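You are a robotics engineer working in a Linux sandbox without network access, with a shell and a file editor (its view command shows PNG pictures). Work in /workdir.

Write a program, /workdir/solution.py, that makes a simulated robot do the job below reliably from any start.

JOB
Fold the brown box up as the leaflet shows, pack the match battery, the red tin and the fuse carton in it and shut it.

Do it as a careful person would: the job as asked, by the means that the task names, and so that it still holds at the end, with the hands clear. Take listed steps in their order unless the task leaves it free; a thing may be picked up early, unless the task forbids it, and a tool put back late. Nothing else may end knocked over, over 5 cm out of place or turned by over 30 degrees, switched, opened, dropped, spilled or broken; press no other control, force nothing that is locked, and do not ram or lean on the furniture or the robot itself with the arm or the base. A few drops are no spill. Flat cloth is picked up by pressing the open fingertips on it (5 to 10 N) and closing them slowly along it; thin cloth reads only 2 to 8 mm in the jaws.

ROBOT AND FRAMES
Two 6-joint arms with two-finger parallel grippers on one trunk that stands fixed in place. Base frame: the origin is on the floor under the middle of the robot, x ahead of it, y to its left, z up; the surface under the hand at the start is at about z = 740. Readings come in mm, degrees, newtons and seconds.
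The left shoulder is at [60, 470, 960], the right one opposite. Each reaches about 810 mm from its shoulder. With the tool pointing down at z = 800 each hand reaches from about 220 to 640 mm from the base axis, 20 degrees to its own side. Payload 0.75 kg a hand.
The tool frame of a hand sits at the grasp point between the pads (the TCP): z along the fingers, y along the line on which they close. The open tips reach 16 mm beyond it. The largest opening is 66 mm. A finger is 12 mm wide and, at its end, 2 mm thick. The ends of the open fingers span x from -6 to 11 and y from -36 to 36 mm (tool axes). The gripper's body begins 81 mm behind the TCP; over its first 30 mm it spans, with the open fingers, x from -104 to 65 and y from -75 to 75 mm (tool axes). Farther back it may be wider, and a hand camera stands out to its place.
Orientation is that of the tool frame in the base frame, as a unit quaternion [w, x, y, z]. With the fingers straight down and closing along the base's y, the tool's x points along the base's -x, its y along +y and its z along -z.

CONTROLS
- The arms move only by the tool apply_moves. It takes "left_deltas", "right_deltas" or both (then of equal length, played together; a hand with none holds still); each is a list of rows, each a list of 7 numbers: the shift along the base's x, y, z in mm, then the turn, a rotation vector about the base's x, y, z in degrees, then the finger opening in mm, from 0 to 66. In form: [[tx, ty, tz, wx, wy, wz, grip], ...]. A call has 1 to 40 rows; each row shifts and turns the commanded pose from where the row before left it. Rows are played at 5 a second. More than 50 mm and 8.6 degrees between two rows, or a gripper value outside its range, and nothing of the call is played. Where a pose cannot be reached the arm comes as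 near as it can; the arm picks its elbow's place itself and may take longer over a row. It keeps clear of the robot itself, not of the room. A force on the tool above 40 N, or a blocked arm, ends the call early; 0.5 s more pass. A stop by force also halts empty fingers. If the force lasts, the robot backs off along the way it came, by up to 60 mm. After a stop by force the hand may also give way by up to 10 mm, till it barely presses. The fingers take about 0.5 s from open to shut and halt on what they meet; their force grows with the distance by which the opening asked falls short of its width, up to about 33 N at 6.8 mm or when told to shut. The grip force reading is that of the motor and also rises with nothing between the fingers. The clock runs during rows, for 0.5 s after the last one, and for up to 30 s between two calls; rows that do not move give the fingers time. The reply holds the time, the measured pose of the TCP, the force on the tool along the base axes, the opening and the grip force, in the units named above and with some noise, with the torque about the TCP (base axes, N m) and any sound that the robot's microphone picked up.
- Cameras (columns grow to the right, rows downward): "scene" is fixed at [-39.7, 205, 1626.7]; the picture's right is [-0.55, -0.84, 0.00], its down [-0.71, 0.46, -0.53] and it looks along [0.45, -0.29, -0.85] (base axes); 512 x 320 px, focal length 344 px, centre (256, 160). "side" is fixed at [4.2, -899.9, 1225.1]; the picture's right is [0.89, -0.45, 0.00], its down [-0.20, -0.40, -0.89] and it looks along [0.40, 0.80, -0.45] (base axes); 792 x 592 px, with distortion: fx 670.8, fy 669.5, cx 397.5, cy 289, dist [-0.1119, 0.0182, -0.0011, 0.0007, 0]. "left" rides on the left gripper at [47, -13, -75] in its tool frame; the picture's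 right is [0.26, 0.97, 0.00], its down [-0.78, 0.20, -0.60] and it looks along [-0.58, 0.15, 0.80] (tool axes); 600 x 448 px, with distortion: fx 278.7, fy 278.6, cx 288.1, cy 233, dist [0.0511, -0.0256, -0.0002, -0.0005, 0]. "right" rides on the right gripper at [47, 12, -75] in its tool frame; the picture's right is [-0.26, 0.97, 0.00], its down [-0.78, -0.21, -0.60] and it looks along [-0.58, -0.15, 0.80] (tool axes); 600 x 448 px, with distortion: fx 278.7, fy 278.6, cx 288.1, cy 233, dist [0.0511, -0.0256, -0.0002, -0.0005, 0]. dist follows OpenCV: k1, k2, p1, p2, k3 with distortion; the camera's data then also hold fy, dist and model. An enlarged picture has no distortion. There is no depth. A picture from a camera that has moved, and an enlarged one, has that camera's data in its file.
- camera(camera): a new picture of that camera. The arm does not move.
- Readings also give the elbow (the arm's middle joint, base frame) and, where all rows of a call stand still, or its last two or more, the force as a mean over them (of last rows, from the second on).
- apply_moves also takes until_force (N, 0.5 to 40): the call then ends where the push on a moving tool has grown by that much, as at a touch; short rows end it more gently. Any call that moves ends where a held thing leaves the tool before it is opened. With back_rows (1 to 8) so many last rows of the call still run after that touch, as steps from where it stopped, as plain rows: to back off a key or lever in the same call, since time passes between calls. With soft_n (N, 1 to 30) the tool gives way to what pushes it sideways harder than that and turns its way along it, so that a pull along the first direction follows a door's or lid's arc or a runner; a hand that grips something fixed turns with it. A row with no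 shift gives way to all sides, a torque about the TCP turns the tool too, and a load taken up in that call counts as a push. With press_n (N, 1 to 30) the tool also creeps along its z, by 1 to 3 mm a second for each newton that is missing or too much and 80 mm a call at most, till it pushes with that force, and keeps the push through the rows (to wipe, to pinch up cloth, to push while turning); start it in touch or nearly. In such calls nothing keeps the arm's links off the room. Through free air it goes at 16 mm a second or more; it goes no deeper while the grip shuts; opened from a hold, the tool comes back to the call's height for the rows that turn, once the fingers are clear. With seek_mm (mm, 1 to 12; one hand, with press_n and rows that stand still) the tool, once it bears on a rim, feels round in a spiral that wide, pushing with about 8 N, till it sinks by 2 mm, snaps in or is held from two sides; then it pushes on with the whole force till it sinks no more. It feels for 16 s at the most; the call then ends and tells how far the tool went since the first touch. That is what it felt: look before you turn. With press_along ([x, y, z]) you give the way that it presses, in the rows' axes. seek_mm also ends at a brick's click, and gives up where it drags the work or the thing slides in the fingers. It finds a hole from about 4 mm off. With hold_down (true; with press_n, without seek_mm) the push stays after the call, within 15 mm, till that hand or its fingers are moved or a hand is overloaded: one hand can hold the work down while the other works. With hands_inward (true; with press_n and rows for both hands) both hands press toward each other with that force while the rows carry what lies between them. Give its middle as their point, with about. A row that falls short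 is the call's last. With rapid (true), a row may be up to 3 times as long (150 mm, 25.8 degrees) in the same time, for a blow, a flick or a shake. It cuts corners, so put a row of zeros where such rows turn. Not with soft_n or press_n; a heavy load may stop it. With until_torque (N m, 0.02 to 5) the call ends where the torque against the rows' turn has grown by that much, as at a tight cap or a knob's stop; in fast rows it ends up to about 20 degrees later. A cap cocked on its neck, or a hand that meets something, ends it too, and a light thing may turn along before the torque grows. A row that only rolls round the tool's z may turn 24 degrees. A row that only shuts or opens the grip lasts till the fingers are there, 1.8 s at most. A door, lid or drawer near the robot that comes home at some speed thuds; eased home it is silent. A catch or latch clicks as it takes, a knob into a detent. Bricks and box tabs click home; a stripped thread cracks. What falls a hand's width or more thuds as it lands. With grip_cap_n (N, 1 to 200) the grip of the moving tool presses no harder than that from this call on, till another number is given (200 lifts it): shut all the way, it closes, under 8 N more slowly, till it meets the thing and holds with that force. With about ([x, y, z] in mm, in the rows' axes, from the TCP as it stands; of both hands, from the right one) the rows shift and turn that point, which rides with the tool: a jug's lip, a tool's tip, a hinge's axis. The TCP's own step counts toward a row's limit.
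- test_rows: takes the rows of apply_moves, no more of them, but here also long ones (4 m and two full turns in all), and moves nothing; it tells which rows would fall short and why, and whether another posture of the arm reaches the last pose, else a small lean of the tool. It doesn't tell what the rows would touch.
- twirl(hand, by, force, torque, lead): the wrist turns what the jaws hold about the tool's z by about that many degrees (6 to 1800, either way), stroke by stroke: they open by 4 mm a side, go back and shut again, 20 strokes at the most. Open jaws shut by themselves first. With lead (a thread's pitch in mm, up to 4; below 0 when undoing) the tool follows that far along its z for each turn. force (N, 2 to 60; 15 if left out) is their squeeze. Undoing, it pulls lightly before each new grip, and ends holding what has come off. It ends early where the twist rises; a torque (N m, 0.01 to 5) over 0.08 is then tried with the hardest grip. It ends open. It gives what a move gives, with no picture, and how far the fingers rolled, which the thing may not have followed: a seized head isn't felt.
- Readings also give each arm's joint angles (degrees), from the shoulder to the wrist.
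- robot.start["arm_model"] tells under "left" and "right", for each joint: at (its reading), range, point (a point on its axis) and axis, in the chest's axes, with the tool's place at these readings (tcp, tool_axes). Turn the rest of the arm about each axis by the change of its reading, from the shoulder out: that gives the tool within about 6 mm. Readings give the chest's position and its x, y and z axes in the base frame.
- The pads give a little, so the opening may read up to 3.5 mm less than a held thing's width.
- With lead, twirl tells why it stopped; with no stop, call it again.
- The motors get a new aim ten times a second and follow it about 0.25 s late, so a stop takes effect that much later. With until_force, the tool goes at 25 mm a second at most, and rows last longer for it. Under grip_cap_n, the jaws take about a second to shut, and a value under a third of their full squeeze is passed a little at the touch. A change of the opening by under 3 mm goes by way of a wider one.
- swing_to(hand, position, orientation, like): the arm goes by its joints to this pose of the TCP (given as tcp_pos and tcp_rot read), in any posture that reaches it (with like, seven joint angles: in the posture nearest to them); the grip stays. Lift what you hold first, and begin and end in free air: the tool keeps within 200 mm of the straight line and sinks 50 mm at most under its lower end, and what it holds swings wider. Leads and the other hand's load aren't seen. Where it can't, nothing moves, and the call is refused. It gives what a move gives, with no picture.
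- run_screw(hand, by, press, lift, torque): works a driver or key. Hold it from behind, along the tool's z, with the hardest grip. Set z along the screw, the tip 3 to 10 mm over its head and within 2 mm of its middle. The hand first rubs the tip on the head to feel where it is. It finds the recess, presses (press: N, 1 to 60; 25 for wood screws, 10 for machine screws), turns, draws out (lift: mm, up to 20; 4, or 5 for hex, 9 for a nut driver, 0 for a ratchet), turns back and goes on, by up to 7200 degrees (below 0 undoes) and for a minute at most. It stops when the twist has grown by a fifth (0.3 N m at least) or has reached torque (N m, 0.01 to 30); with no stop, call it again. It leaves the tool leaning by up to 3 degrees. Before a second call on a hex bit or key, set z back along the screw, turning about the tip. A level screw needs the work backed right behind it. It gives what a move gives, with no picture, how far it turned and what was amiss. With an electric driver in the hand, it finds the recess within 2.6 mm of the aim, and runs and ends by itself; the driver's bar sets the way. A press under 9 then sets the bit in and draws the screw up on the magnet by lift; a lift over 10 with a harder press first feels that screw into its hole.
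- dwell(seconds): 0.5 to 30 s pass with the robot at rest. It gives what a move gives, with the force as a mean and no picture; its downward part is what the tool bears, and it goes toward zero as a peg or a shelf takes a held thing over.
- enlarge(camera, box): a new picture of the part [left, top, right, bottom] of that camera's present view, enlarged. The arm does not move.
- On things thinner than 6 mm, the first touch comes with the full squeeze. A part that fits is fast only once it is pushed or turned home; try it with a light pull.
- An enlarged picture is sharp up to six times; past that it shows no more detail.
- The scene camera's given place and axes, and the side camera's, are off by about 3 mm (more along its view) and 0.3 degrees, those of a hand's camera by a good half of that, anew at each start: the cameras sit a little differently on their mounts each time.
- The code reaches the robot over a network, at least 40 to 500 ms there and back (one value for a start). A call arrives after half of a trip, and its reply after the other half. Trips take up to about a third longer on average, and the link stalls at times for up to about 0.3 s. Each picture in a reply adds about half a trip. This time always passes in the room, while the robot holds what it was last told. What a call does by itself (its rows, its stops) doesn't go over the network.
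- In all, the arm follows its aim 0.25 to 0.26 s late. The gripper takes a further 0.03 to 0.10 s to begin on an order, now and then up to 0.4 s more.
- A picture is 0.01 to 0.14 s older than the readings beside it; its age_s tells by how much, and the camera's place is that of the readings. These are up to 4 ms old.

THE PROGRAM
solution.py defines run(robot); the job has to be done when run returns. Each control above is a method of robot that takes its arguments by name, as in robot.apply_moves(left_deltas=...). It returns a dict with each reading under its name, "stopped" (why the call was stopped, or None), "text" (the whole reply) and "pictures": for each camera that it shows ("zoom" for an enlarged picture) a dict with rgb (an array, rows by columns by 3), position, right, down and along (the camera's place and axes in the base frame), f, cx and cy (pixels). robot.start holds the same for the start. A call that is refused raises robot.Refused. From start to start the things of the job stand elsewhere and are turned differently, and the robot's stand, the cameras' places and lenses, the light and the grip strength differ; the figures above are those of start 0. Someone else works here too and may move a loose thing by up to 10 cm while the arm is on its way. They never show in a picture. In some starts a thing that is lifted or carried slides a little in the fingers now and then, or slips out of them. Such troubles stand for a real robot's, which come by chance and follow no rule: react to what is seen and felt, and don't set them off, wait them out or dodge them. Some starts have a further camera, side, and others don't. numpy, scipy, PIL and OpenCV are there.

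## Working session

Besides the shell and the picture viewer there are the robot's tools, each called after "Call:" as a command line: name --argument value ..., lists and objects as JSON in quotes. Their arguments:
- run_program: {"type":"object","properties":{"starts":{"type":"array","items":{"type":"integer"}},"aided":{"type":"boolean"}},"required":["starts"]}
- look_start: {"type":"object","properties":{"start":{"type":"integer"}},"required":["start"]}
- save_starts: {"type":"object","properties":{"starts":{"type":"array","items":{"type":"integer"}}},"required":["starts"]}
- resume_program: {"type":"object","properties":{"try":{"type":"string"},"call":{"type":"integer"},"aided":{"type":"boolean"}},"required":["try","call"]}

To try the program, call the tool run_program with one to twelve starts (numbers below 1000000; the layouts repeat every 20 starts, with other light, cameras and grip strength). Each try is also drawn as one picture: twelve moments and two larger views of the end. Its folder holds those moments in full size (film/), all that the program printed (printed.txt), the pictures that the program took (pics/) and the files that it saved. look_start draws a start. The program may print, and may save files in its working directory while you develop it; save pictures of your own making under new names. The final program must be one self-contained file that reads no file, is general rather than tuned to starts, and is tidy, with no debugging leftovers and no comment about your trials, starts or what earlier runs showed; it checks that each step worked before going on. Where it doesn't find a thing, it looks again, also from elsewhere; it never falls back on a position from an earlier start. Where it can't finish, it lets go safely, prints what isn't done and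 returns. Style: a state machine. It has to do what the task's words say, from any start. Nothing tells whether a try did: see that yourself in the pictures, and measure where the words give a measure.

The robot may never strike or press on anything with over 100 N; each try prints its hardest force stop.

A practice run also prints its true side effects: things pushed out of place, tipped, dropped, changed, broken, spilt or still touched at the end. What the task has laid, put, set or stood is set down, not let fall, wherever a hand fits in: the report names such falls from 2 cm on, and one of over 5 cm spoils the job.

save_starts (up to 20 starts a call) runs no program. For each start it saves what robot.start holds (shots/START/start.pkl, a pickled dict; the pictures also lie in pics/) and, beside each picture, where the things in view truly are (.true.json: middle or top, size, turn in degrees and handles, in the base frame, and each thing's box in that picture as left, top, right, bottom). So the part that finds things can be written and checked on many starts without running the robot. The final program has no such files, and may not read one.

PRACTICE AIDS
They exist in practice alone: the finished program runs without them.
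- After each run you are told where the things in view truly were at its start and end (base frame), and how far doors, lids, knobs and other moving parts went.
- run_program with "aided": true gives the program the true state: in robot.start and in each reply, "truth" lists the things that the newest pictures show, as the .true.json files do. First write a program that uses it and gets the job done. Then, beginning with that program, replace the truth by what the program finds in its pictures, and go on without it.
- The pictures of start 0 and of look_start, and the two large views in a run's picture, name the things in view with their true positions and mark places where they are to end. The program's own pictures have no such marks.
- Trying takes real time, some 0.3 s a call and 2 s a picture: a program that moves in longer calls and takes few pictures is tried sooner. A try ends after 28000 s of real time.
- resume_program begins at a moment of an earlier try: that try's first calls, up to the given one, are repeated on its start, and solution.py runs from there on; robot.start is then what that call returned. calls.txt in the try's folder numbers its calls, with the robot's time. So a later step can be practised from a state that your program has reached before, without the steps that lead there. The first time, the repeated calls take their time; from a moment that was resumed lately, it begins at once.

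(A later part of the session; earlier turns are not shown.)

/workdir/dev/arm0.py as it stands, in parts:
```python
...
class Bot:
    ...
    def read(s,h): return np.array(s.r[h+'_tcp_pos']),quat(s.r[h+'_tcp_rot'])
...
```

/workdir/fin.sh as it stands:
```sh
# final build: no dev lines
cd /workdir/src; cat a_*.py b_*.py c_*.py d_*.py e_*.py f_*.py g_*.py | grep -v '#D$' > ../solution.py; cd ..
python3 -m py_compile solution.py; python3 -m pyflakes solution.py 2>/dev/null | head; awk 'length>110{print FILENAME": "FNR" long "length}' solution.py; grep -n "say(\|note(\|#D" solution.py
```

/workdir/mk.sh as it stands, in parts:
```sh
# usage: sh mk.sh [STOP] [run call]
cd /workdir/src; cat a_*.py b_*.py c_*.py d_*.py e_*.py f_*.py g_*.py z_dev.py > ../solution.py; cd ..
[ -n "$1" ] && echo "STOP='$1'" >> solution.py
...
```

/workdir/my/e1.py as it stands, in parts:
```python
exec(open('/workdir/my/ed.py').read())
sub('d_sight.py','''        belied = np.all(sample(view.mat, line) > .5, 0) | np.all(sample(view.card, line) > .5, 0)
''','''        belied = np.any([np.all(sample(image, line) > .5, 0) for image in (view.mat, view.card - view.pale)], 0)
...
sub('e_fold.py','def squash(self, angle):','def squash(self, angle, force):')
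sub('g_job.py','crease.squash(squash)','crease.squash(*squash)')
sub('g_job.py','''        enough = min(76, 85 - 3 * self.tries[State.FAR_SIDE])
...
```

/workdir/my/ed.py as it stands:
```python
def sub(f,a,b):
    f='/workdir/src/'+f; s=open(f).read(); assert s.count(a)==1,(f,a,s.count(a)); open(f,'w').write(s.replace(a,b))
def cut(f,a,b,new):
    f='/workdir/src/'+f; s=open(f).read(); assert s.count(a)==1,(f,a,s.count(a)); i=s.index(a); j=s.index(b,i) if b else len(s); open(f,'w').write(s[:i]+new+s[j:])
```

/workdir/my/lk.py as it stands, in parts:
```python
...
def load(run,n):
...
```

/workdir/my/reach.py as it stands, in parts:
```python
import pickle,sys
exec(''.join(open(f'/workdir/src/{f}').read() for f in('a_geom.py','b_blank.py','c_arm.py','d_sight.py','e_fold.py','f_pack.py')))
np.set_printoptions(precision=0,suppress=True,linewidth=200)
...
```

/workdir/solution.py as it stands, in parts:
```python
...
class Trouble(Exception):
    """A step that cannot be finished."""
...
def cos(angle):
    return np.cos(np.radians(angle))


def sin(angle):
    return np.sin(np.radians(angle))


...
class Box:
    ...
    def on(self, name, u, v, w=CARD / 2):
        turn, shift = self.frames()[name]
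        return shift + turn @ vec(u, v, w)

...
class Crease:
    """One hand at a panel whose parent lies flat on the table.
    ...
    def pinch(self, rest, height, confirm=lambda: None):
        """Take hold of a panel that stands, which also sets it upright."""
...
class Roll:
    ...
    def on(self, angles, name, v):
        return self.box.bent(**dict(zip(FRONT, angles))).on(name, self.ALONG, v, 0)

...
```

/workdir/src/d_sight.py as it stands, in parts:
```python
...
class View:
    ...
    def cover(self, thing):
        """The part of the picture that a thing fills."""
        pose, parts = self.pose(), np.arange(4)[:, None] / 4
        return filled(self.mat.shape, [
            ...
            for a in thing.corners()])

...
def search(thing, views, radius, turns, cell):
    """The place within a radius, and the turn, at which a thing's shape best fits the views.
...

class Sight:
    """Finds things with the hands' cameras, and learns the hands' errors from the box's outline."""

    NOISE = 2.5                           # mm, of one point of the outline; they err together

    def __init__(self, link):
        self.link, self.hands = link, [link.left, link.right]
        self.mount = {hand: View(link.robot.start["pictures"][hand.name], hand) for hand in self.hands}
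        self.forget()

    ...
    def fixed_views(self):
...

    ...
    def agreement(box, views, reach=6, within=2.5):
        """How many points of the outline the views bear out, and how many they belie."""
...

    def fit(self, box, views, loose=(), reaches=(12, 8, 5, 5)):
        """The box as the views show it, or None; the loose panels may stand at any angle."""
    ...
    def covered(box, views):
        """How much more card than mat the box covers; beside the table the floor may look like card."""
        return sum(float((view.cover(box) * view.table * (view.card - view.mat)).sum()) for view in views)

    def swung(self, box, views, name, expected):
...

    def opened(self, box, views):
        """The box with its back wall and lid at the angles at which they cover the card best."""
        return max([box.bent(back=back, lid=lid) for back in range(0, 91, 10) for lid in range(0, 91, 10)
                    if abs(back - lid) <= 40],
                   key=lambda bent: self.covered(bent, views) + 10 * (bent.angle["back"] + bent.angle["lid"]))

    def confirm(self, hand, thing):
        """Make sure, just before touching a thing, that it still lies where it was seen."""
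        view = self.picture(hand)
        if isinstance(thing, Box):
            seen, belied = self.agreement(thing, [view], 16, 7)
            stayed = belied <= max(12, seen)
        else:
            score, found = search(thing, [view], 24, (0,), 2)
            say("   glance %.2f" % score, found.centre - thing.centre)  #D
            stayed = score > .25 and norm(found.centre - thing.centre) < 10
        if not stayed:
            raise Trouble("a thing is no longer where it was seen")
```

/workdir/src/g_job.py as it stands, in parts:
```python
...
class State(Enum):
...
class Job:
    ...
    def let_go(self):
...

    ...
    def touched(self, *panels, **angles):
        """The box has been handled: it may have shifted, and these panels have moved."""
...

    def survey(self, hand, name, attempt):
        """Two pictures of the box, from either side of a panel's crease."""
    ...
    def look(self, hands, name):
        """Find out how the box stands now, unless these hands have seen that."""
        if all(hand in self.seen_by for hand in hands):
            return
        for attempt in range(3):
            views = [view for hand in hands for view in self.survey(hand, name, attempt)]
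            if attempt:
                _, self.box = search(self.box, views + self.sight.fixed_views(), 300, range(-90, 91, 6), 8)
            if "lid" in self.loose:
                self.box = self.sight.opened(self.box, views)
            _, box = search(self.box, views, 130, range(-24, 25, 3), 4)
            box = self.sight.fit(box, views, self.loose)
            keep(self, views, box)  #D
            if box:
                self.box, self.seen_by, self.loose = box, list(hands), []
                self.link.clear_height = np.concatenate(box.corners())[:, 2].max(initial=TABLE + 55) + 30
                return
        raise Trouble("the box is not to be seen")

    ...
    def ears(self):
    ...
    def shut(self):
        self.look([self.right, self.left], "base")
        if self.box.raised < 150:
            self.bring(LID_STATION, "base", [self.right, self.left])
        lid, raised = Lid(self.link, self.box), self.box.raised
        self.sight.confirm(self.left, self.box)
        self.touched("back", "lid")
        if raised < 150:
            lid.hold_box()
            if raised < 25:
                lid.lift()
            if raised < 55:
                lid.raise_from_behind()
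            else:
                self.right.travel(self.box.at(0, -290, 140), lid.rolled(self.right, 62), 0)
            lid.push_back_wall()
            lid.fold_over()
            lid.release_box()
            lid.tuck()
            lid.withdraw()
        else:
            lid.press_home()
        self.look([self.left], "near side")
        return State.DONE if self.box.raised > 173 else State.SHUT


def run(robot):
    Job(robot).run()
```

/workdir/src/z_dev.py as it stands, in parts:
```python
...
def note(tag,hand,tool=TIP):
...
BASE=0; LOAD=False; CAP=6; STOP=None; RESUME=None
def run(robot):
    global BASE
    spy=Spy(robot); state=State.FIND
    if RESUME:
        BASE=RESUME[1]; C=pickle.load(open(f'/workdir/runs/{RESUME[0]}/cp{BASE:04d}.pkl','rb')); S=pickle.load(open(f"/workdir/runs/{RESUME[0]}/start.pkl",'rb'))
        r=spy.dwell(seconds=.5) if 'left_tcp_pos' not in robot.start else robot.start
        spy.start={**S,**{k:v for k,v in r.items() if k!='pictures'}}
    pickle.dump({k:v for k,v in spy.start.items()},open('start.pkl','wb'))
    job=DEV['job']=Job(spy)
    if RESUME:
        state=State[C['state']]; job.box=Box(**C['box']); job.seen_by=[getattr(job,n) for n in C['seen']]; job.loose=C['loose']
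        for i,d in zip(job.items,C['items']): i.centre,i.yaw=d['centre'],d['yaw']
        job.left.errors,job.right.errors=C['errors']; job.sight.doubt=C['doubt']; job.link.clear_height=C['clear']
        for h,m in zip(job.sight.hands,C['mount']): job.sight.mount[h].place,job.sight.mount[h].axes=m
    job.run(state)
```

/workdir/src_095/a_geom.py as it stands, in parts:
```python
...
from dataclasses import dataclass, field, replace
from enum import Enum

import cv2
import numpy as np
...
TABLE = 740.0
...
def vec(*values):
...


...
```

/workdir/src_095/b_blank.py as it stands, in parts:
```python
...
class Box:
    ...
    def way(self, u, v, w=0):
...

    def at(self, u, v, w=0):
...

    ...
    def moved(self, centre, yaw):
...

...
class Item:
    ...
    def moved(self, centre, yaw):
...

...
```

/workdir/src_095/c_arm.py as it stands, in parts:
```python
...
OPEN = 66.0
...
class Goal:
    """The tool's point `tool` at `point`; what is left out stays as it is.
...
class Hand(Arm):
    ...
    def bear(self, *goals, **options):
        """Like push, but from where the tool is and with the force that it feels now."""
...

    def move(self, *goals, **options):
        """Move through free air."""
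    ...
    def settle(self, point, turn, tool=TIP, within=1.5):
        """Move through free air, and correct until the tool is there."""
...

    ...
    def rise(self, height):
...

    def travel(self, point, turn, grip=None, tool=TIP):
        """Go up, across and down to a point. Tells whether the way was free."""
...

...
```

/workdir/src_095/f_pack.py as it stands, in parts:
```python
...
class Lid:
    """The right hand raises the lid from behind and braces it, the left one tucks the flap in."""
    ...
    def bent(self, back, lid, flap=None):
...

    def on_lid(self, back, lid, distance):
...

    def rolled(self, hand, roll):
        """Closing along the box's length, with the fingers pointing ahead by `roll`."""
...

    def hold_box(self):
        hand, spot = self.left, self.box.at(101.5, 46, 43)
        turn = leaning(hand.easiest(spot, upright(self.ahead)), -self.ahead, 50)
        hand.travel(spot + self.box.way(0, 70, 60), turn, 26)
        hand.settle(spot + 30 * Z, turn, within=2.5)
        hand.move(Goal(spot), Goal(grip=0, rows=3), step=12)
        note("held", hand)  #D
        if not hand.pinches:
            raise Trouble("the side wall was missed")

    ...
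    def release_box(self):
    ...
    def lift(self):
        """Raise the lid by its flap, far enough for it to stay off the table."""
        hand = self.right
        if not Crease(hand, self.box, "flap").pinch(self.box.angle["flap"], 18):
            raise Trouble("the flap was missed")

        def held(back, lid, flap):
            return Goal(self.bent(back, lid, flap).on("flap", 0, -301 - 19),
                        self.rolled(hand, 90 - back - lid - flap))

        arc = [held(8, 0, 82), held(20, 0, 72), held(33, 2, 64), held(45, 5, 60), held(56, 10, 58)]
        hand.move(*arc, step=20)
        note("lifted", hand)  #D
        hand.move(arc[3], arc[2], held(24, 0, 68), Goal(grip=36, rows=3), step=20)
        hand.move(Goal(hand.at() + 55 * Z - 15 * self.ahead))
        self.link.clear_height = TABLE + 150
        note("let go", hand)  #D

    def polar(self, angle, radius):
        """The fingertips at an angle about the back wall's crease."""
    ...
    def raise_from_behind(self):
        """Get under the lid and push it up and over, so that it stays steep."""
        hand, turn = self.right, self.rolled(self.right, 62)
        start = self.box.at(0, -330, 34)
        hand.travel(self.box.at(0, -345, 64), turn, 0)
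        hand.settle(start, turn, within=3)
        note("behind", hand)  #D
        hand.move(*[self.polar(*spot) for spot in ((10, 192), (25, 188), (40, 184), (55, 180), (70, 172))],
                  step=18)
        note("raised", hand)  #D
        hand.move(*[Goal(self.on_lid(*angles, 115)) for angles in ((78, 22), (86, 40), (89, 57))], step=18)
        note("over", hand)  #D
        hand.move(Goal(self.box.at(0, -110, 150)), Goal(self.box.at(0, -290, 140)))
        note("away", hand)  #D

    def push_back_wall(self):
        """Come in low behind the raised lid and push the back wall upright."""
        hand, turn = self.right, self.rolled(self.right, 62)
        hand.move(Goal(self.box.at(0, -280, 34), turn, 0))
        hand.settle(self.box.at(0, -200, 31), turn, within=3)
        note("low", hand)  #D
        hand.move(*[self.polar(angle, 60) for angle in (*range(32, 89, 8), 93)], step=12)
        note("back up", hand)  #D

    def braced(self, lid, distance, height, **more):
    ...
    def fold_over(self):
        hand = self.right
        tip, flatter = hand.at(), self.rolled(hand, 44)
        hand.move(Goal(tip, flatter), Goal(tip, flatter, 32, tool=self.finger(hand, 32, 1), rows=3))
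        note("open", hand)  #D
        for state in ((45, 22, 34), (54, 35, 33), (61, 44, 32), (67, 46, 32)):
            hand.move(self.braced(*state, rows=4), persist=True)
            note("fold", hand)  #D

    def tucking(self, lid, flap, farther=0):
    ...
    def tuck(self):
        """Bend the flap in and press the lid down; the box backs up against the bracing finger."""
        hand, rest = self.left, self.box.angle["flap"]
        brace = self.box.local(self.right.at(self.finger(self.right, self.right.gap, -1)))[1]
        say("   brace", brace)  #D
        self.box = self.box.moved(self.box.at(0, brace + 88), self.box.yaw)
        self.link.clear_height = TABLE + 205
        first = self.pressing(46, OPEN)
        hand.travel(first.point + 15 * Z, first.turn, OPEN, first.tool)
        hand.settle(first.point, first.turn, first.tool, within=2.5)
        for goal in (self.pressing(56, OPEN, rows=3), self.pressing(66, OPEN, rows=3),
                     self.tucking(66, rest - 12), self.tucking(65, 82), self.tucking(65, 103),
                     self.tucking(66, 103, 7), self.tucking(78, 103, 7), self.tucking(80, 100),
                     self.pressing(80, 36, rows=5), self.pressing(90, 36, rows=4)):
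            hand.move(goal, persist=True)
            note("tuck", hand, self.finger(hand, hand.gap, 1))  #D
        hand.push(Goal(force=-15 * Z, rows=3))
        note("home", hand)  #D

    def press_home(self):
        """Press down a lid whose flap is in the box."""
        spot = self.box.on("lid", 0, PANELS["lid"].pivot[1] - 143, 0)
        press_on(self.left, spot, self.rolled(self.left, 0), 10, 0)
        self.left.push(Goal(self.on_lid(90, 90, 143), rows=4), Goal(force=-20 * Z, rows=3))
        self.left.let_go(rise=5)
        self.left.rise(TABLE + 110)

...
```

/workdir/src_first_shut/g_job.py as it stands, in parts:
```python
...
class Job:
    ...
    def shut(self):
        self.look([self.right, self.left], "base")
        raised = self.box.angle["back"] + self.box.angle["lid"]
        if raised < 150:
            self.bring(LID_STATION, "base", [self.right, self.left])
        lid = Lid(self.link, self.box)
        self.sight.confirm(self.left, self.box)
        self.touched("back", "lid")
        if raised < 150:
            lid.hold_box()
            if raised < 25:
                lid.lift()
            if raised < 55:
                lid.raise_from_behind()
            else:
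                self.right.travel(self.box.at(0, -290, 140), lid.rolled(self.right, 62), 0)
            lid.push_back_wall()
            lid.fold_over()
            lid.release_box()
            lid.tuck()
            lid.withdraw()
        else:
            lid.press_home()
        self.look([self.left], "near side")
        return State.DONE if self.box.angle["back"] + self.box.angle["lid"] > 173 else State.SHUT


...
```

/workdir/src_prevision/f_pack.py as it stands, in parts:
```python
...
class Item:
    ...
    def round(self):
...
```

View /workdir/my/a.png

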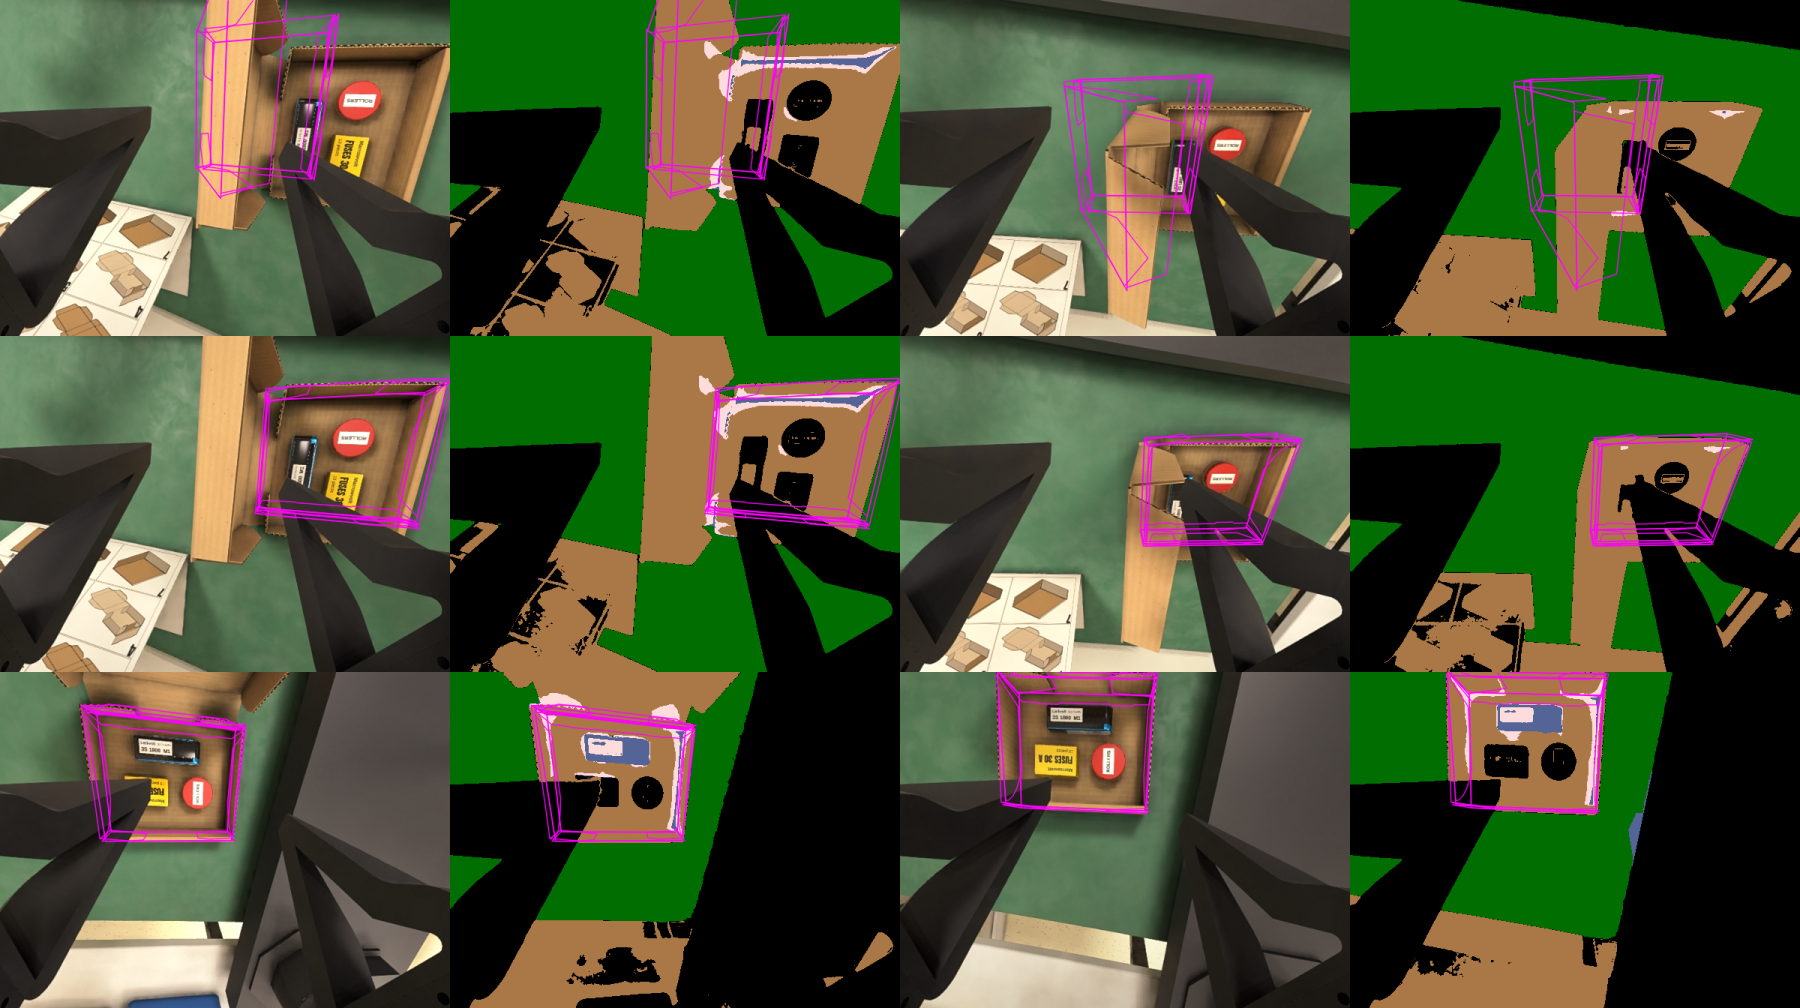

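```bash
cd /workdir; cat > /tmp/e3.py <<'EOF'
exec(open('/workdir/my/ed.py').read())
cut('d_sight.py','    def opened(self, box, views):','    def confirm(self','''    def opened(self, box, views):
        """The box at the place, and with back wall and lid at the angles, where it covers the card best."""
        def best(places, shapes):
            boxes = [box.moved(box.at(u, v), box.yaw + turn).bent(back=back, lid=lid)
                     for u, v, turn in places for back, lid in shapes]
            return max(boxes, key=lambda choice: self.covered(choice, views) + 10 * choice.raised)

        shapes = [(back, lid) for back, lid in product(range(0, 91, 10), repeat=2) if abs(back - lid) <= 40]
        box = best(product(range(-60, 61, 30), range(-120, 121, 30), [0]), LID_SHAPES)
        for step in (16, 16, 8, 4):
            box = best([(0, 0, 0)], shapes)
            box = best(product((-step, 0, step), (-step, 0, step), (-step / 3, 0, step / 3)),
                       [(box.angle["back"], box.angle["lid"])])
        return box

''')
sub('d_sight.py','''        return sum(float((view.cover(box) * view.table * (view.card - view.mat)).sum()) for view in views)
''','''        return sum(float((view.cover(box) * view.table * (view.card - view.mat)).sum()) for view in views)
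''')
sub('d_sight.py','''class Sight:
''','''LID_SHAPES = [(0, 0), (20, 10), (40, 25), (55, 40), (90, 90)]      # of the back wall and the lid, at rest


class Sight:
''')
sub('a_geom.py','from enum import Enum\n','from enum import Enum\nfrom itertools import product\n')
cut('g_job.py','''        for attempt in range(3):
            views = [view for hand in hands''','''            box = self.sight.fit(box, views, self.loose)''','''        yaw = self.box.yaw
        for attempt in range(3):
            views = [view for hand in hands for view in self.survey(hand, name, attempt)]
            if "lid" in self.loose:
                box = self.box = self.sight.opened(self.box, views)
            else:
                if attempt:
                    _, self.box = search(self.box.moved(self.box.centre, yaw),
                                         views + self.sight.fixed_views(), 300, range(-72, 73, 6), 8)
                _, box = search(self.box, views, 130, range(-24, 25, 3), 4)
''')
cut('g_job.py','        lid, raised = Lid(self.link, self.box), self.box.raised','''

def run(robot):''','''        lid = Lid(self.link, self.box)
        self.sight.confirm(self.left, self.box)
        self.touched("back", "lid")
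        down = lid.close() if self.box.raised < 150 else lid.press_home()
        self.look([self.left], "near side")
        return State.DONE if down and self.box.raised > 173 else State.SHUT
''')
sub('f_pack.py','''    def hold_box(self):''','''    def close(self):
        """Tells whether the lid went down. It is given up as soon as something jams."""
        self.hold_box()
        if self.box.raised < 25:
            self.lift()
        if self.box.raised < 55:
            steep = self.raise_from_behind()
        else:
            steep = self.right.travel(self.box.at(0, -290, 140), self.rolled(self.right, 62), 0)
        self.link.clear_height = TABLE + 205
        braced = steep and self.push_back_wall() and self.fold_over()
        self.release_box()
        down = braced and self.tuck()
        if not down:
            self.link.clear_height = TABLE + 250
        self.withdraw()
        return down

    def hold_box(self):''')
cut('f_pack.py','        """Get under the lid and push it up and over','    def push_back_wall','''        """Get under the lid and push it up and over, so that it stays steep.

        The back wall is bent first, from close to its crease, or the wings would meet the ears.
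        """
        hand, turn = self.right, self.rolled(self.right, 62)
        start = self.box.at(0, -330, 34)
        hand.travel(self.box.at(0, -345, 64), turn, 0)
        hand.settle(start, turn, within=3)
        note("behind", hand)  #D
        spiral = ((10, 192), (25, 188), (40, 184), (54, 176), (65, 150), (73, 115), (81, 80), (92, 66))
        free = hand.move(*[self.polar(*spot) for spot in spiral[:6]], step=18)
        note("raised", hand)  #D
        free = free and hand.move(*[self.polar(*spot) for spot in spiral[6:]], step=18)
        note("upright", hand)  #D
        free = free and hand.move(*[Goal(self.on_lid(89, lid, 115)) for lid in (15, 36, 57)], step=18)
        note("over", hand)  #D
        hand.move(Goal(self.box.at(0, -110, 150)), Goal(self.box.at(0, -290, 140)))
        note("away", hand)  #D
        return free

''')
sub('f_pack.py','''        hand.move(*[self.polar(angle, 60) for angle in (*range(32, 89, 8), 93)], step=12)
        note("back up", hand)  #D
''','''        free = hand.move(*[self.polar(angle, 60) for angle in (*range(32, 89, 8), 93)], step=12)
        note("back up", hand)  #D
        return free
''')
sub('f_pack.py','''            hand.move(self.braced(*state, rows=4), persist=True)
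            note("fold", hand)  #D
''','''            if not hand.move(self.braced(*state, rows=4), persist=True):
                return False
            note("fold", hand)  #D
        return True
''')
sub('f_pack.py','''        self.link.clear_height = TABLE + 205
        first =''','''        first =''')
sub('f_pack.py','''            hand.move(goal, persist=True)
            note("tuck"''','''            if not hand.move(goal, persist=True):
                return False
            note("tuck"''')
sub('f_pack.py','''        note("home", hand)  #D
''','''        note("home", hand)  #D
        return self.felt_down

    @property
    def felt_down(self):
        """Whether the fingers that press on the lid stand as low as the box's rim."""
        return self.left.at()[2] < TABLE + 63
''')
cut('f_pack.py','''        self.left.let_go(rise=5)
        self.left.rise(TABLE + 110)''',None,'''        down = self.felt_down
        self.left.let_go(rise=5)
        self.left.rise(TABLE + 110)
        return down

    def withdraw(self):
        self.left.let_go(OPEN, 5)
        self.left.rise(self.link.clear_height - 20)
        self.right.bear(Goal(self.right.at() + self.box.way(0, -8, 5), rows=2))
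        self.right.move(Goal(self.right.at() + self.box.way(0, -70, 25)), Goal(self.box.at(0, -290, 150)))
        note("withdrawn", self.right)  #D
''')
EOF
python3 /tmp/e3.py; sh fin.sh; cat > /tmp/t1.py <<'EOF'
import sys; sys.argv=['x']; __name__='m'
exec(open('/workdir/my/lk.py').read())
import time
R=[('096_start65',31),('096_start65',32),('096_start65',33)]+[(d[14:],None) for d in sorted(glob.glob('/workdir/runs/096*')) if not d.endswith('65')]+[('086_start33',int(f[-6:-4])) for f in sorted(glob.glob('/workdir/runs/086_start33/look*.pkl'))[-3:]]
for run,n in R:
    if n is None: n=int(sorted(glob.glob(f'/workdir/runs/{run}/look*.pkl'))[-1][-6:-4])
    try: L,views,sight=load(run,n)
    except Exception as e: print(run,n,e); continue
    g=Box(**L['guess']); t=L['truth']
    if run.endswith('65'): g=g.moved(vec(346,35),9)
    t0=time.time(); o=sight.opened(g,views); t1=time.time()-t0
    b=sight.fit(o,views,['back','lid'])
    print(run,n,'true',t[0]['centre'][:2],t[0]['yaw']%360-180,t[1].get('back'),t[1].get('lid'),'| op',o.centre[:2].round(),round(o.yaw),o.angle['back'],o.angle['lid'],'| fit',b and (b.centre[:2].round(),round(b.yaw),round(b.angle['back']),round(b.angle['lid']),sight.agreement(b,views)),'%.1f s'%t1)
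EOF
python3 /tmp/t1.py
```

```text
096_start65 31 true [357.0, 152.0] 7.0 45.7 35.7 | op [366. 125.] 6 50 40 | fit (array([366., 153.]), 7, 46, 36, (502, 2)) 1.7 s
096_start65 32 true [357.0, 152.0] 7.0 45.7 35.7 | op [365. 129.] 6 50 40 | fit (array([367., 151.]), 6, 46, 35, (510, 3)) 1.7 s
096_start65 33 true [357.0, 152.0] 7.0 45.7 35.7 | op [361. 155.] 8 50 30 | fit (array([364., 153.]), 7, 45, 37, (273, 4)) 1.6 s
096_start61 33 true [350.0, 62.0] 8.0 87.5 92.9 | op [355.  55.] 9 90 80 | fit (array([356.,  57.]), 8, 89, 88, (480, 24)) 1.5 s
096_start62 32 true [391.0, 64.0] 9.0 87.5 92.3 | op [398.  63.] 8 80 90 | fit (array([399.,  62.]), 9, 87, 92, (469, 13)) 1.5 s
096_start63 36 true [349.0, 62.0] 7.0 87.5 92.7 | op [354.  58.] 6 90 80 | fit (array([356.,  60.]), 7, 88, 88, (516, 14)) 1.5 s
096_start64 31 true [363.0, 38.0] 9.0 87.5 92.0 | op [359.  35.] 8 90 80 | fit (array([361.,  40.]), 9, 87, 91, (502, 16)) 1.6 s
096_start66 33 true [359.0, 60.0] 6.0 87.4 90.6 | op [356.  60.] 6 90 80 | fit (array([357.,  62.]), 6, 88, 89, (540, 12)) 1.7 s
096_start68 32 true [351.0, 67.0] 8.0 87.5 91.7 | op [352.  60.] 6 90 80 | fit (array([355.,  62.]), 8, 89, 86, (518, 50)) 1.7 s
096_start69 33 true [355.0, 65.0] 9.0 87.5 92.4 | op [356.  59.] 8 90 80 | fit (array([355.,  60.]), 8, 90, 88, (498, 19)) 1.7 s
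096_start70 30 true [358.0, 45.0] 7.0 89.3 91.0 | op [360.  37.] 9 90 70 | fit (array([363.,  43.]), 7, 91, 87, (519, 22)) 1.7 s
096_start71 31 true [358.0, 58.0] 6.0 87.5 92.1 | op [356.  62.] 6 80 90 | fit (array([358.,  61.]), 7, 87, 89, (497, 43)) 1.6 s
096_start72 33 true [349.0, 48.0] 9.0 89.1 91.7 | op [354.  52.] 9 80 90 | fit (array([356.,  47.]), 9, 90, 86, (520, 24)) 1.6 s
096_start73 33 true [350.0, 54.0] 6.0 87.5 92.2 | op [352.  53.] 6 90 80 | fit (array([353.,  57.]), 7, 87, 88, (518, 35)) 1.7 s
086_start33 30 true [340.0, 122.0] 6.0 42.6 17.3 | op [342. 124.] 7 40 20 | fit (array([343., 124.]), 7, 41, 20, (745, 30)) 3.3 s
086_start33 31 true [340.0, 122.0] 6.0 42.6 17.3 | op [342. 124.] 7 40 20 | fit (array([343., 124.]), 7, 41, 20, (747, 22)) 3.2 s
086_start33 32 true [340.0, 122.0] 6.0 42.6 17.3 | op [343. 124.] 7 40 20 | fit (array([343., 125.]), 7, 41, 20, (738, 27)) 3.2 s
```

```bash
cd /workdir; python3 - <<'EOF'
exec(open('/workdir/my/ed.py').read())
sub('g_job.py','self.box.raised > 173','self.box.raised > 171')
sub('z_dev.py','''    global BASE
''','''    global BASE,RESUME
    if isinstance(RESUME,dict): RESUME=RESUME[min(RESUME,key=lambda c:abs(c-robot.start['clock']))]
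''')
import pickle
C=pickle.load(open('runs/096_start65/cp0641.pkl','rb')); C['seen']=[]; C['loose']=['back','lid']; C['clear']=990
pickle.dump(C,open('runs/096_start65/cp0685.pkl','wb'))
EOF
grep "===== .*SHUT" runs/096_start{62,65,73}/dbg.txt 2>/dev/null || for s in 62 65 73; do grep "===== .*SHUT" runs/096_start$s/dbg.txt; done; sh mk.sh ''; echo "RESUME={958.8:('096_start65',641),1037.4:('096_start65',685)}" >> solution.py; grep -n "^ *68[456] \|^ *64[01] " runs/096_start65/calls.txt | cut -c1-120
```

```text
runs/096_start62/dbg.txt:===== 635 1096.0 SHUT
runs/096_start65/dbg.txt:===== 641 958.8 SHUT
runs/096_start73/dbg.txt:===== 617 1068.2 SHUT
640:640 958.8 s apply_moves
641:641 958.9 s camera
684:684 1035.3 s apply_moves
685:685 1037.4 s apply_moves
686:686 1039.8 s apply_moves
```

```bash
cd /workdir; echo "RESUME={958.8:('096_start65',641),1037.4:('096_start65',685),1096.0:('096_start62',635),1068.2:('096_start73',617)}" >> solution.py
```

```text
(no output)
```

Call:
resume_program --try "096_start65" --call 641 --aided true

```text
start 65: the program ran to its end; ended at 1050 s after 52 calls; force stops 4, the hardest at 40 N; side effects: none; picture: runs/097_start65/film.png
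truly, at the start (base frame, mm): brown box middle [286.0, -191.0, 741.0], turned -164.0 degrees; match battery middle [261.0, 189.0, 749.0], turned 19.0 degrees; brown box inside top [287.0, -193.0, 743.0], turned -164.0 degrees; red tin middle [385.0, 86.0, 751.0], turned -81.0 degrees; fuse carton middle [470.0, 131.0, 750.0], turned 71.0 degrees; brown box left side middle [409.0, -156.0, 741.0], turned to 0.0 degrees (shut 90.0, open 0.0); brown box left front ear middle [377.0, -48.0, 741.0], turned to -0.0 degrees (shut 90.0, open 0.0); brown box left back ear middle [440.0, -263.0, 741.0], turned to 0.0 degrees (shut 90.0, open 0.0); brown box front wall middle [255.0, -83.0, 741.0], turned to -0.0 degrees (shut 90.0, open 0.0); brown box back wall middle [318.0, -299.0, 741.0], turned to -0.0 degrees (shut 90.0, open 0.0); brown box wall top middle [247.0, -56.0, 741.0], turned to -0.0 degrees (shut 90.0, open 0.0); brown box inner wall middle [239.0, -28.0, 741.0], turned to -0.0 degrees (shut 90.0, open 0.0); brown box left lid wing middle [461.0, -372.0, 741.0], turned to 0.0 degrees (shut 90.0, open 0.0); brown box right side middle [164.0, -227.0, 741.0], turned to 0.0 degrees (shut 90.0, open 0.0); brown box lid middle [348.0, -402.0, 741.0], turned to 0.0 degrees (shut 90.0, open 0.0); leaflet middle [687.0, -252.0, 873.0], turned -84.0 degrees
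truly, at the end (base frame, mm): brown box middle [344.0, 40.0, 741.0], turned -170.0 degrees; match battery middle [352.0, 4.0, 752.0], turned 99.0 degrees; brown box inside top [344.0, 38.0, 743.0], turned -170.0 degrees; red tin middle [298.0, 52.0, 754.0], turned -80.0 degrees; fuse carton middle [376.0, 64.0, 753.0], turned 10.0 degrees; brown box wall top middle [330.0, 122.0, 793.0], turned to 88.4 degrees (shut 90.0, open 0.0); brown box front wall middle [329.0, 125.0, 767.0], turned to 89.4 degrees (shut 90.0, open 0.0); brown box inner wall middle [330.0, 118.0, 768.0], turned to 90.8 degrees (shut 90.0, open 0.0); brown box lid flap middle [331.0, 114.0, 766.0], turned to 85.8 degrees (shut 90.0, open 0.0); brown box right front ear middle [258.0, 109.0, 767.0], turned to 89.6 degrees (shut 90.0, open 0.0); brown box left front ear middle [401.0, 134.0, 767.0], turned to 89.6 degrees (shut 90.0, open 0.0); brown box lid middle [345.0, 33.0, 790.0], turned to 94.0 degrees (shut 90.0, open 0.0); brown box right side middle [244.0, 22.0, 767.0], turned to 89.6 degrees (shut 90.0, open 0.0); brown box right lid wing middle [250.0, 19.0, 770.0], turned to 92.5 degrees (shut 90.0, open 0.0); brown box left side middle [444.0, 57.0, 767.0], turned to 89.6 degrees (shut 90.0, open 0.0); brown box left lid wing middle [439.0, 52.0, 770.0], turned to 94.1 degrees (shut 90.0, open 0.0)
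truly, parts that move: brown box left side turns from 90 (shut) to 0 (open) degrees: 0 at the start, 0 to 146.4 on the way, 89.6 at the end; brown box left front ear turns from 90 (shut) to 0 (open) degrees: -0 at the start, -21.9 to 158.2 on the way, 89.6 at the end; brown box left back ear turns from 90 (shut) to 0 (open) degrees: 0 at the start, -22.1 to 164.3 on the way, 89.5 at the end; brown box front wall turns from 90 (shut) to 0 (open) degrees: -0 at the start, -3.7 to 90.6 on the way, 89.4 at the end; brown box back wall turns from 90 (shut) to 0 (open) degrees: -0 at the start, -1.6 to 90.5 on the way, 87.9 at the end; brown box wall top turns from 90 (shut) to 0 (open) degrees: -0 at the start, -0.8 to 91 on the way, 88.4 at the end; brown box inner wall turns from 90 (shut) to 0 (open) degrees: -0 at the start, -0.1 to 121.5 on the way, 90.8 at the end; brown box left lid wing turns from 90 (shut) to 0 (open) degrees: 0 at the start, 0 to 172 on the way, 94.1 at the end
At 959 s: shut the lid
The box is folded, packed and shut.
```

```bash
cd /workdir; cut -c1-175 runs/097_start65/dbg.txt | grep -v agree
```

```text
===== 0 958.9 SHUT
6 968.2 L held [104.1  47.1  45.8] F [-2.  3.  3.] g 1.9 25.5 top:89 inner:90 front:89 ffe:90 fs:89 ns:89 fbe:81 nbe:82 flap:71 nw:94 fw:93 | 341 32 9
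9 973.2   pinched in [-1.3 19.3] out [ 2.8 19.3] phi -0 F [ 2. -5.  1.] g 2.1 25.9 flap:89 | 341 31 9
10 976.6 R lifted [   4.2 -172.2  202.9] F [-8. -8. -6.] g 1.8 26.2 back:27 flap:52 lid:43 | 345 31 10 tilt 1
12 980.7 R let go [  -1.6 -293.   164.8] F [ 1. -0. -5.] g 35.7 0.0 back:5 flap:62 lid:14 | 342 31 9
14 983.8 R behind [   0.6 -332.6   34.4] F [-5.  0.  2.] g 0.0 20.4  | 343 30 9
15 988.2 R raised [   3.7 -121.9  108.4] F [-5. -4.  4.] g 0.0 20.5 back:20 lid:81 | 343 31 9
16 989.8 R upright [  17.1 -101.1   79.5] F [-12. -19.  22.] g 0.0 20.1 fbe:97 back:17 lid:90 | 354 52 6
17 992.7 R over [-12.  20. 104.] F [ -9. -14.   8.] g 0.0 20.3 fbe:164 back:59 lid:94 nw:106 fw:108 | 343 52 2
18 995.7 R away [  -8.9 -281.7  142.4] F [-5.  1.  1.] g 0.0 20.1 fbe:89 back:23 lid:46 nw:94 fw:95 | 344 36 8
20 998.2 R low [  -1.8 -199.7   30.9] F [-5. -1.  3.] g 0.0 20.3 nbe:90 | 344 36 8
21 1001.6 R back up [  6.6 -89.7  58. ] F [-6. -7.  6.] g 0.0 20.4 back:77 lid:57 | 346 37 8
22 1003.4 R open [  6.2 -96.1  52.1] F [2. 1. 9.] g 33.2 2.5  | 346 37 8
23 1004.8 R fold [  1.7 -86.8  46.6] F [ 3. -1.  4.] g 37.1 0.3 back:81 lid:59 | 345 38 8
24 1006.1 R fold [ -2.9 -73.   49.7] F [ 1. -3. -3.] g 49.1 0.0 back:87 lid:62 | 345 38 7
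25 1007.5 R fold [ -2.2 -67.1  53.8] F [-1. -3. -3.] g 57.0 0.0 back:90 lid:59 | 345 38 7
26 1008.9 R fold [ -0.9 -67.3  54.4] F [-4. -6.  2.] g 57.0 0.0 flap:56 | 346 38 8
   brace -85.80924478382984
32 1018.4 L tuck [ -0.7  98.1 135.7] F [  4. -10.  -1.] g 65.7 0.0 back:87 lid:63 | 346 42 8
33 1019.6 L tuck [ -0.1 113.1 113.1] F [ 3. -7. -1.] g 65.4 0.0 back:85 lid:71 | 346 42 8
34 1020.7 L tuck [  2.5  84.8 109.3] F [ 4. -6. -2.] g 39.1 0.3 flap:63 | 346 42 8
35 1021.9 L tuck [  2.5  77.5 106.3] F [ 5. -4. -2.] g 35.1 0.8 flap:83 | 346 42 8
36 1023.0 L tuck [ 1.2 70.9 99.4] F [ 5. -4. -2.] g 29.8 1.1 flap:105 | 346 42 8
37 1024.2 L tuck [ 0.4 66.3 97.2] F [-2.  8.  2.] g 29.5 1.0 flap:117 | 346 41 9
38 1025.8 L tuck [-1.5 69.6 60.4] F [1. 2. 4.] g 31.9 1.1 back:86 flap:119 lid:82 nw:92 | 345 39 9
39 1027.5 L tuck [-3.4 76.2 57.4] F [ 2. -1.  2.] g 30.7 2.3 flap:106 | 344 40 10
40 1029.6 L tuck [ 0.7 91.  81.3] F [-4.  5.  2.] g 35.9 0.1 flap:92 | 344 40 10
41 1031.2 L tuck [-0.4 95.7 54.7] F [-1.  1.  3.] g 35.9 0.5 flap:88 lid:92 | 344 40 10
42 1032.4 L home [-1.6 80.3 50.9] F [1. 0. 2.] g 36.1 0.5 back:88 | 344 40 10
46 1038.8 R withdrawn [   2.5 -288.6  153.9] F [ 6.  1. -2.] g 57.2 0.2 flap:86 lid:94 | 344 40 10
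51 1044.6 LOOK 1 fs:91 ns:89 ffe:85 nfe:84 fbe:80 nbe:86 front:90 top:67 inner:102 back:87 lid:87 fw:93 nw:95 flap:72 | 353.1 41.7 9.9   TRUE top:88 inner:91 front:89 ffe:90 f
```

```bash
cd /workdir; cat > /tmp/e4.py <<'EOF'
exec(open('/workdir/my/ed.py').read())
cut('f_pack.py','        """Get under the lid and push it up and over','    def push_back_wall','''        """Get under the lid and push it up and over, so that it stays steep.

        The fingertips slide outward: so the back wall bends first, and the wings pass over the ears.
        """
        hand, turn = self.right, self.rolled(self.right, 62)
        start = self.box.at(0, -330, 34)
        hand.travel(self.box.at(0, -345, 64), turn, 0)
        hand.settle(start, turn, within=3)
        note("behind", hand)  #D
        free = hand.move(*[self.polar(*spot) for spot in
                           ((10, 184), (25, 176), (40, 176), (55, 179), (70, 182))], step=18)
        note("raised", hand)  #D
        free = free and hand.move(*[Goal(self.on_lid(*spot)) for spot in
                                    ((78, 22, 135), (86, 40, 137), (89, 57, 139))], step=18)
        note("over", hand)  #D
        hand.move(Goal(self.box.at(0, -110, 165)), Goal(self.box.at(0, -290, 140)))
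        note("away", hand)  #D
        return free

''')
cut('f_pack.py','        """Raise the lid by its flap','        hand.move(*arc, step=20)','''        """Raise the lid by its flap, far enough for it to stay off the table.

        It is kept taut, so that the back wall's crease bends and not the lid's own.
        """
        hand = self.right
        if not Crease(hand, self.box, "flap").pinch(self.box.angle["flap"], 18):
            raise Trouble("the flap was missed")

        def held(back, lid, flap, stretch):
            outward = self.box.way(0, -cos(back + lid), sin(back + lid))
            return Goal(self.bent(back, lid, flap).on("flap", 0, -301 - 19) + stretch * outward,
                        self.rolled(hand, 90 - back - lid - flap))

        arc = [held(8, 0, 82, 3), held(20, 0, 72, 7), held(33, 2, 64, 10), held(45, 5, 60, 10),
               held(56, 10, 58, 10)]
''')
sub('f_pack.py','held(24, 0, 68), Goal(grip=36','held(24, 0, 68, 0), Goal(grip=36')
sub('f_pack.py','hand.move(arc[3], arc[2], held(24, 0, 68, 0),','hand.move(held(45, 5, 62, 5), held(33, 2, 66, 2), held(24, 0, 68, 0),\n                 ')
EOF
python3 /tmp/e4.py; sed -n '/def lift/,/def polar/p' src/f_pack.py; sh fin.sh; cat > rs.sh <<'EOF'
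sh mk.sh ''; echo "RESUME={958.8:('096_start65',641),1037.4:('096_start65',685),1096.0:('096_start62',635),1068.2:('096_start73',617)}" >> solution.py
EOF
sh rs.sh
```

```text
    def lift(self):
        """Raise the lid by its flap, far enough for it to stay off the table.

        It is kept taut, so that the back wall's crease bends and not the lid's own.
        """
        hand = self.right
        if not Crease(hand, self.box, "flap").pinch(self.box.angle["flap"], 18):
            raise Trouble("the flap was missed")

        def held(back, lid, flap, stretch):
            outward = self.box.way(0, -cos(back + lid), sin(back + lid))
            return Goal(self.bent(back, lid, flap).on("flap", 0, -301 - 19) + stretch * outward,
                        self.rolled(hand, 90 - back - lid - flap))

        arc = [held(8, 0, 82, 3), held(20, 0, 72, 7), held(33, 2, 64, 10), held(45, 5, 60, 10),
               held(56, 10, 58, 10)]
        hand.move(*arc, step=20)
        note("lifted", hand)  #D
        hand.move(held(45, 5, 62, 5), held(33, 2, 66, 2), held(24, 0, 68, 0),
                  Goal(grip=36, rows=3), step=20)
        hand.move(Goal(hand.at() + 55 * Z - 15 * self.ahead))
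        self.link.clear_height = TABLE + 150
        note("let go", hand)  #D

    def polar(self, angle, radius):
```

Call:
resume_program --try "096_start65" --call 641 --aided true

```text
start 65: the program ran to its end; ended at 1044 s after 49 calls; force stops 0; side effects: none; picture: runs/098_start65/film.png
truly, at the start (base frame, mm): brown box middle [286.0, -191.0, 741.0], turned -164.0 degrees; match battery middle [261.0, 189.0, 749.0], turned 19.0 degrees; brown box inside top [287.0, -193.0, 743.0], turned -164.0 degrees; red tin middle [385.0, 86.0, 751.0], turned -81.0 degrees; fuse carton middle [470.0, 131.0, 750.0], turned 71.0 degrees; brown box left side middle [409.0, -156.0, 741.0], turned to 0.0 degrees (shut 90.0, open 0.0); brown box left front ear middle [377.0, -48.0, 741.0], turned to -0.0 degrees (shut 90.0, open 0.0); brown box left back ear middle [440.0, -263.0, 741.0], turned to 0.0 degrees (shut 90.0, open 0.0); brown box front wall middle [255.0, -83.0, 741.0], turned to -0.0 degrees (shut 90.0, open 0.0); brown box back wall middle [318.0, -299.0, 741.0], turned to -0.0 degrees (shut 90.0, open 0.0); brown box wall top middle [247.0, -56.0, 741.0], turned to -0.0 degrees (shut 90.0, open 0.0); brown box inner wall middle [239.0, -28.0, 741.0], turned to -0.0 degrees (shut 90.0, open 0.0); brown box left lid wing middle [461.0, -372.0, 741.0], turned to 0.0 degrees (shut 90.0, open 0.0); brown box right side middle [164.0, -227.0, 741.0], turned to 0.0 degrees (shut 90.0, open 0.0); brown box lid middle [348.0, -402.0, 741.0], turned to 0.0 degrees (shut 90.0, open 0.0); leaflet middle [687.0, -252.0, 873.0], turned -84.0 degrees
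truly, at the end (base frame, mm): brown box middle [337.0, 43.0, 741.0], turned -171.0 degrees; match battery middle [344.0, 8.0, 752.0], turned 98.0 degrees; red tin middle [291.0, 59.0, 754.0], turned -82.0 degrees; fuse carton middle [369.0, 69.0, 753.0], turned 8.0 degrees; brown box wall top middle [324.0, 126.0, 793.0], turned to 88.0 degrees (shut 90.0, open 0.0); brown box front wall middle [324.0, 129.0, 767.0], turned to 89.4 degrees (shut 90.0, open 0.0); brown box inner wall middle [325.0, 122.0, 768.0], turned to 91.1 degrees (shut 90.0, open 0.0); brown box lid flap middle [325.0, 118.0, 768.0], turned to 88.5 degrees (shut 90.0, open 0.0); brown box right front ear middle [253.0, 114.0, 767.0], turned to 89.6 degrees (shut 90.0, open 0.0); brown box lid middle [338.0, 38.0, 791.0], turned to 91.6 degrees (shut 90.0, open 0.0); brown box right lid wing middle [243.0, 26.0, 771.0], turned to 93.3 degrees (shut 90.0, open 0.0); brown box right side middle [236.0, 27.0, 767.0], turned to 89.3 degrees (shut 90.0, open 0.0); brown box left lid wing middle [432.0, 55.0, 771.0], turned to 92.6 degrees (shut 90.0, open 0.0); brown box left side middle [438.0, 59.0, 767.0], turned to 89.3 degrees (shut 90.0, open 0.0); brown box back wall middle [350.0, -43.0, 767.0], turned to 89.5 degrees (shut 90.0, open 0.0); brown box right back ear middle [277.0, -51.0, 767.0], turned to 89.6 degrees (shut 90.0, open 0.0)
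truly, parts that move: brown box left side turns from 90 (shut) to 0 (open) degrees: 0 at the start, 0 to 89.3 on the way, 89.3 at the end; brown box left front ear turns from 90 (shut) to 0 (open) degrees: -0 at the start, -0 to -0 on the way, -0 at the end; brown box left back ear turns from 90 (shut) to 0 (open) degrees: 0 at the start, 0 to 90.1 on the way, 89.6 at the end; brown box front wall turns from 90 (shut) to 0 (open) degrees: -0 at the start, -0 to 89.4 on the way, 89.4 at the end; brown box back wall turns from 90 (shut) to 0 (open) degrees: -0 at the start, -0 to 90.5 on the way, 89.5 at the end; brown box wall top turns from 90 (shut) to 0 (open) degrees: -0 at the start, -0 to 89.2 on the way, 88 at the end; brown box inner wall turns from 90 (shut) to 0 (open) degrees: -0 at the start, -0 to 91.1 on the way, 91.1 at the end; brown box left lid wing turns from 90 (shut) to 0 (open) degrees: 0 at the start, 0 to 92.6 on the way, 92.6 at the end
At 959 s: shut the lid
The box is folded, packed and shut.
```

```bash
cd /workdir; cut -c1-150 runs/098_start65/dbg.txt | grep -v agree
```

```text
===== 0 958.9 SHUT
4 966.6 L held [103.2  45.   42.2] F [-4.  2.  4.] g 1.7 26.2 top:89 inner:90 front:89 fs:89 ns:89 fbe:81 nbe:82 flap:71 fw:93 nw:94 | 341 32 9
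7 971.6   pinched in [-2.5 18.9] out [ 1.3 18.9] phi -0 F [ 4. -6.  4.] g 1.8 25.6 flap:90 | 341 32 9
8 975.2 R lifted [   4.  -172.5  217.5] F [-8. -8. -5.] g 1.8 26.7 fbe:85 back:40 flap:53 lid:27 | 343 26 10 tilt 3
10 979.5 R let go [   0.  -296.2  166.4] F [ 0. -0. -4.] g 35.9 0.0 fbe:82 back:11 flap:65 lid:10 | 342 30 10
12 982.6 R behind [  -0.6 -327.4   33.9] F [-5.  0.  3.] g 0.0 21.2  | 342 30 10
13 986.4 R raised [   4.2 -152.5  167.3] F [ 1. -1. -5.] g 0.0 20.5 fbe:86 nbe:86 back:49 lid:30 | 342 30 10
14 989.3 R over [  1.2  24.4 130.4] F [-5. -6.  2.] g 0.0 20.3 fbe:90 back:90 lid:56 | 342 30 10
15 992.5 R away [  -1.  -284.   146.8] F [-3.  1.  2.] g 0.0 20.4 fbe:85 back:37 lid:23 | 342 31 10
18 995.8 R low [   1.6 -201.2   32.3] F [-5.  0.  3.] g 0.0 20.6  | 342 30 10
19 999.1 R back up [  6.7 -87.   57.8] F [-7. -6.  5.] g 0.0 20.6 fbe:90 nbe:90 back:90 lid:28 | 343 31 10
20 1000.9 R open [  4.8 -97.6  46.3] F [ 2. -1.  6.] g 32.3 0.8 back:88 lid:32 | 344 35 9
21 1002.2 R fold [  1.  -86.3  45.7] F [ 0. -4.  1.] g 36.8 0.0 back:90 lid:34 | 343 37 8
22 1003.6 R fold [  2.1 -74.6  53.9] F [-1. -5. -3.] g 48.6 0.0 lid:47 | 343 38 7
23 1005.0 R fold [  1.2 -68.8  56.1] F [ 0. -4. -3.] g 57.5 0.1 lid:53 | 343 38 7
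24 1006.3 R fold [  2.2 -67.   55.5] F [-2. -6. -0.] g 57.3 0.1 lid:60 | 343 38 7
   brace -81.79976103377403
29 1014.2 L tuck [  0.8 103.6 131.6] F [ 4. -8. -0.] g 65.7 0.8 flap:58 lid:54 | 337 47 7
30 1015.4 L tuck [  0.1 116.4 116.2] F [ 5. -9. -1.] g 65.8 0.5 lid:62 | 337 46 7
31 1016.5 L tuck [  0.3  88.  111.1] F [ 4. -6. -0.] g 39.1 1.1 back:84 flap:78 lid:68 | 337 51 7
32 1017.7 L tuck [  1.6  81.2 107.4] F [ 4. -4. -1.] g 35.3 1.0 flap:87 | 338 47 7
33 1018.8 L tuck [ 1.2 76.1 98.9] F [ 4. -2. -0.] g 29.5 0.7 flap:107 lid:71 | 338 46 7
34 1020.0 L tuck [ 1.5 68.3 96.5] F [-4.  9.  2.] g 28.4 1.0 flap:123 | 339 45 8
35 1021.1 L tuck [-1.2 72.7 64.3] F [0. 2. 4.] g 29.3 3.6 back:87 lid:81 | 337 43 8
36 1022.8 L tuck [-2.7 80.5 58.4] F [1. 0. 4.] g 28.6 2.6 back:89 flap:112 | 337 43 9
37 1025.0 L tuck [-2.7 93.9 77.8] F [-3.  5.  1.] g 36.2 0.1 flap:94 | 337 43 9
38 1026.3 L tuck [-0.3 99.6 53.4] F [-1. -2.  4.] g 36.2 1.0 flap:90 lid:91 | 337 43 9
39 1027.5 L home [-0.3 82.7 52.1] F [ 0. -2.  7.] g 35.4 0.1  | 337 44 9
43 1034.0 R withdrawn [   1.4 -281.6  155.9] F [ 2.  0. -3.] g 57.8 0.2  | 337 43 9
48 1039.7 LOOK 1 fs:91 ns:88 ffe:82 nfe:81 fbe:85 nbe:86 front:87 top:67 inner:102 back:92 lid:82 fw:93 nw:95 flap:75 | 346.7 42.9 8.9   TRUE top:88 i
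```

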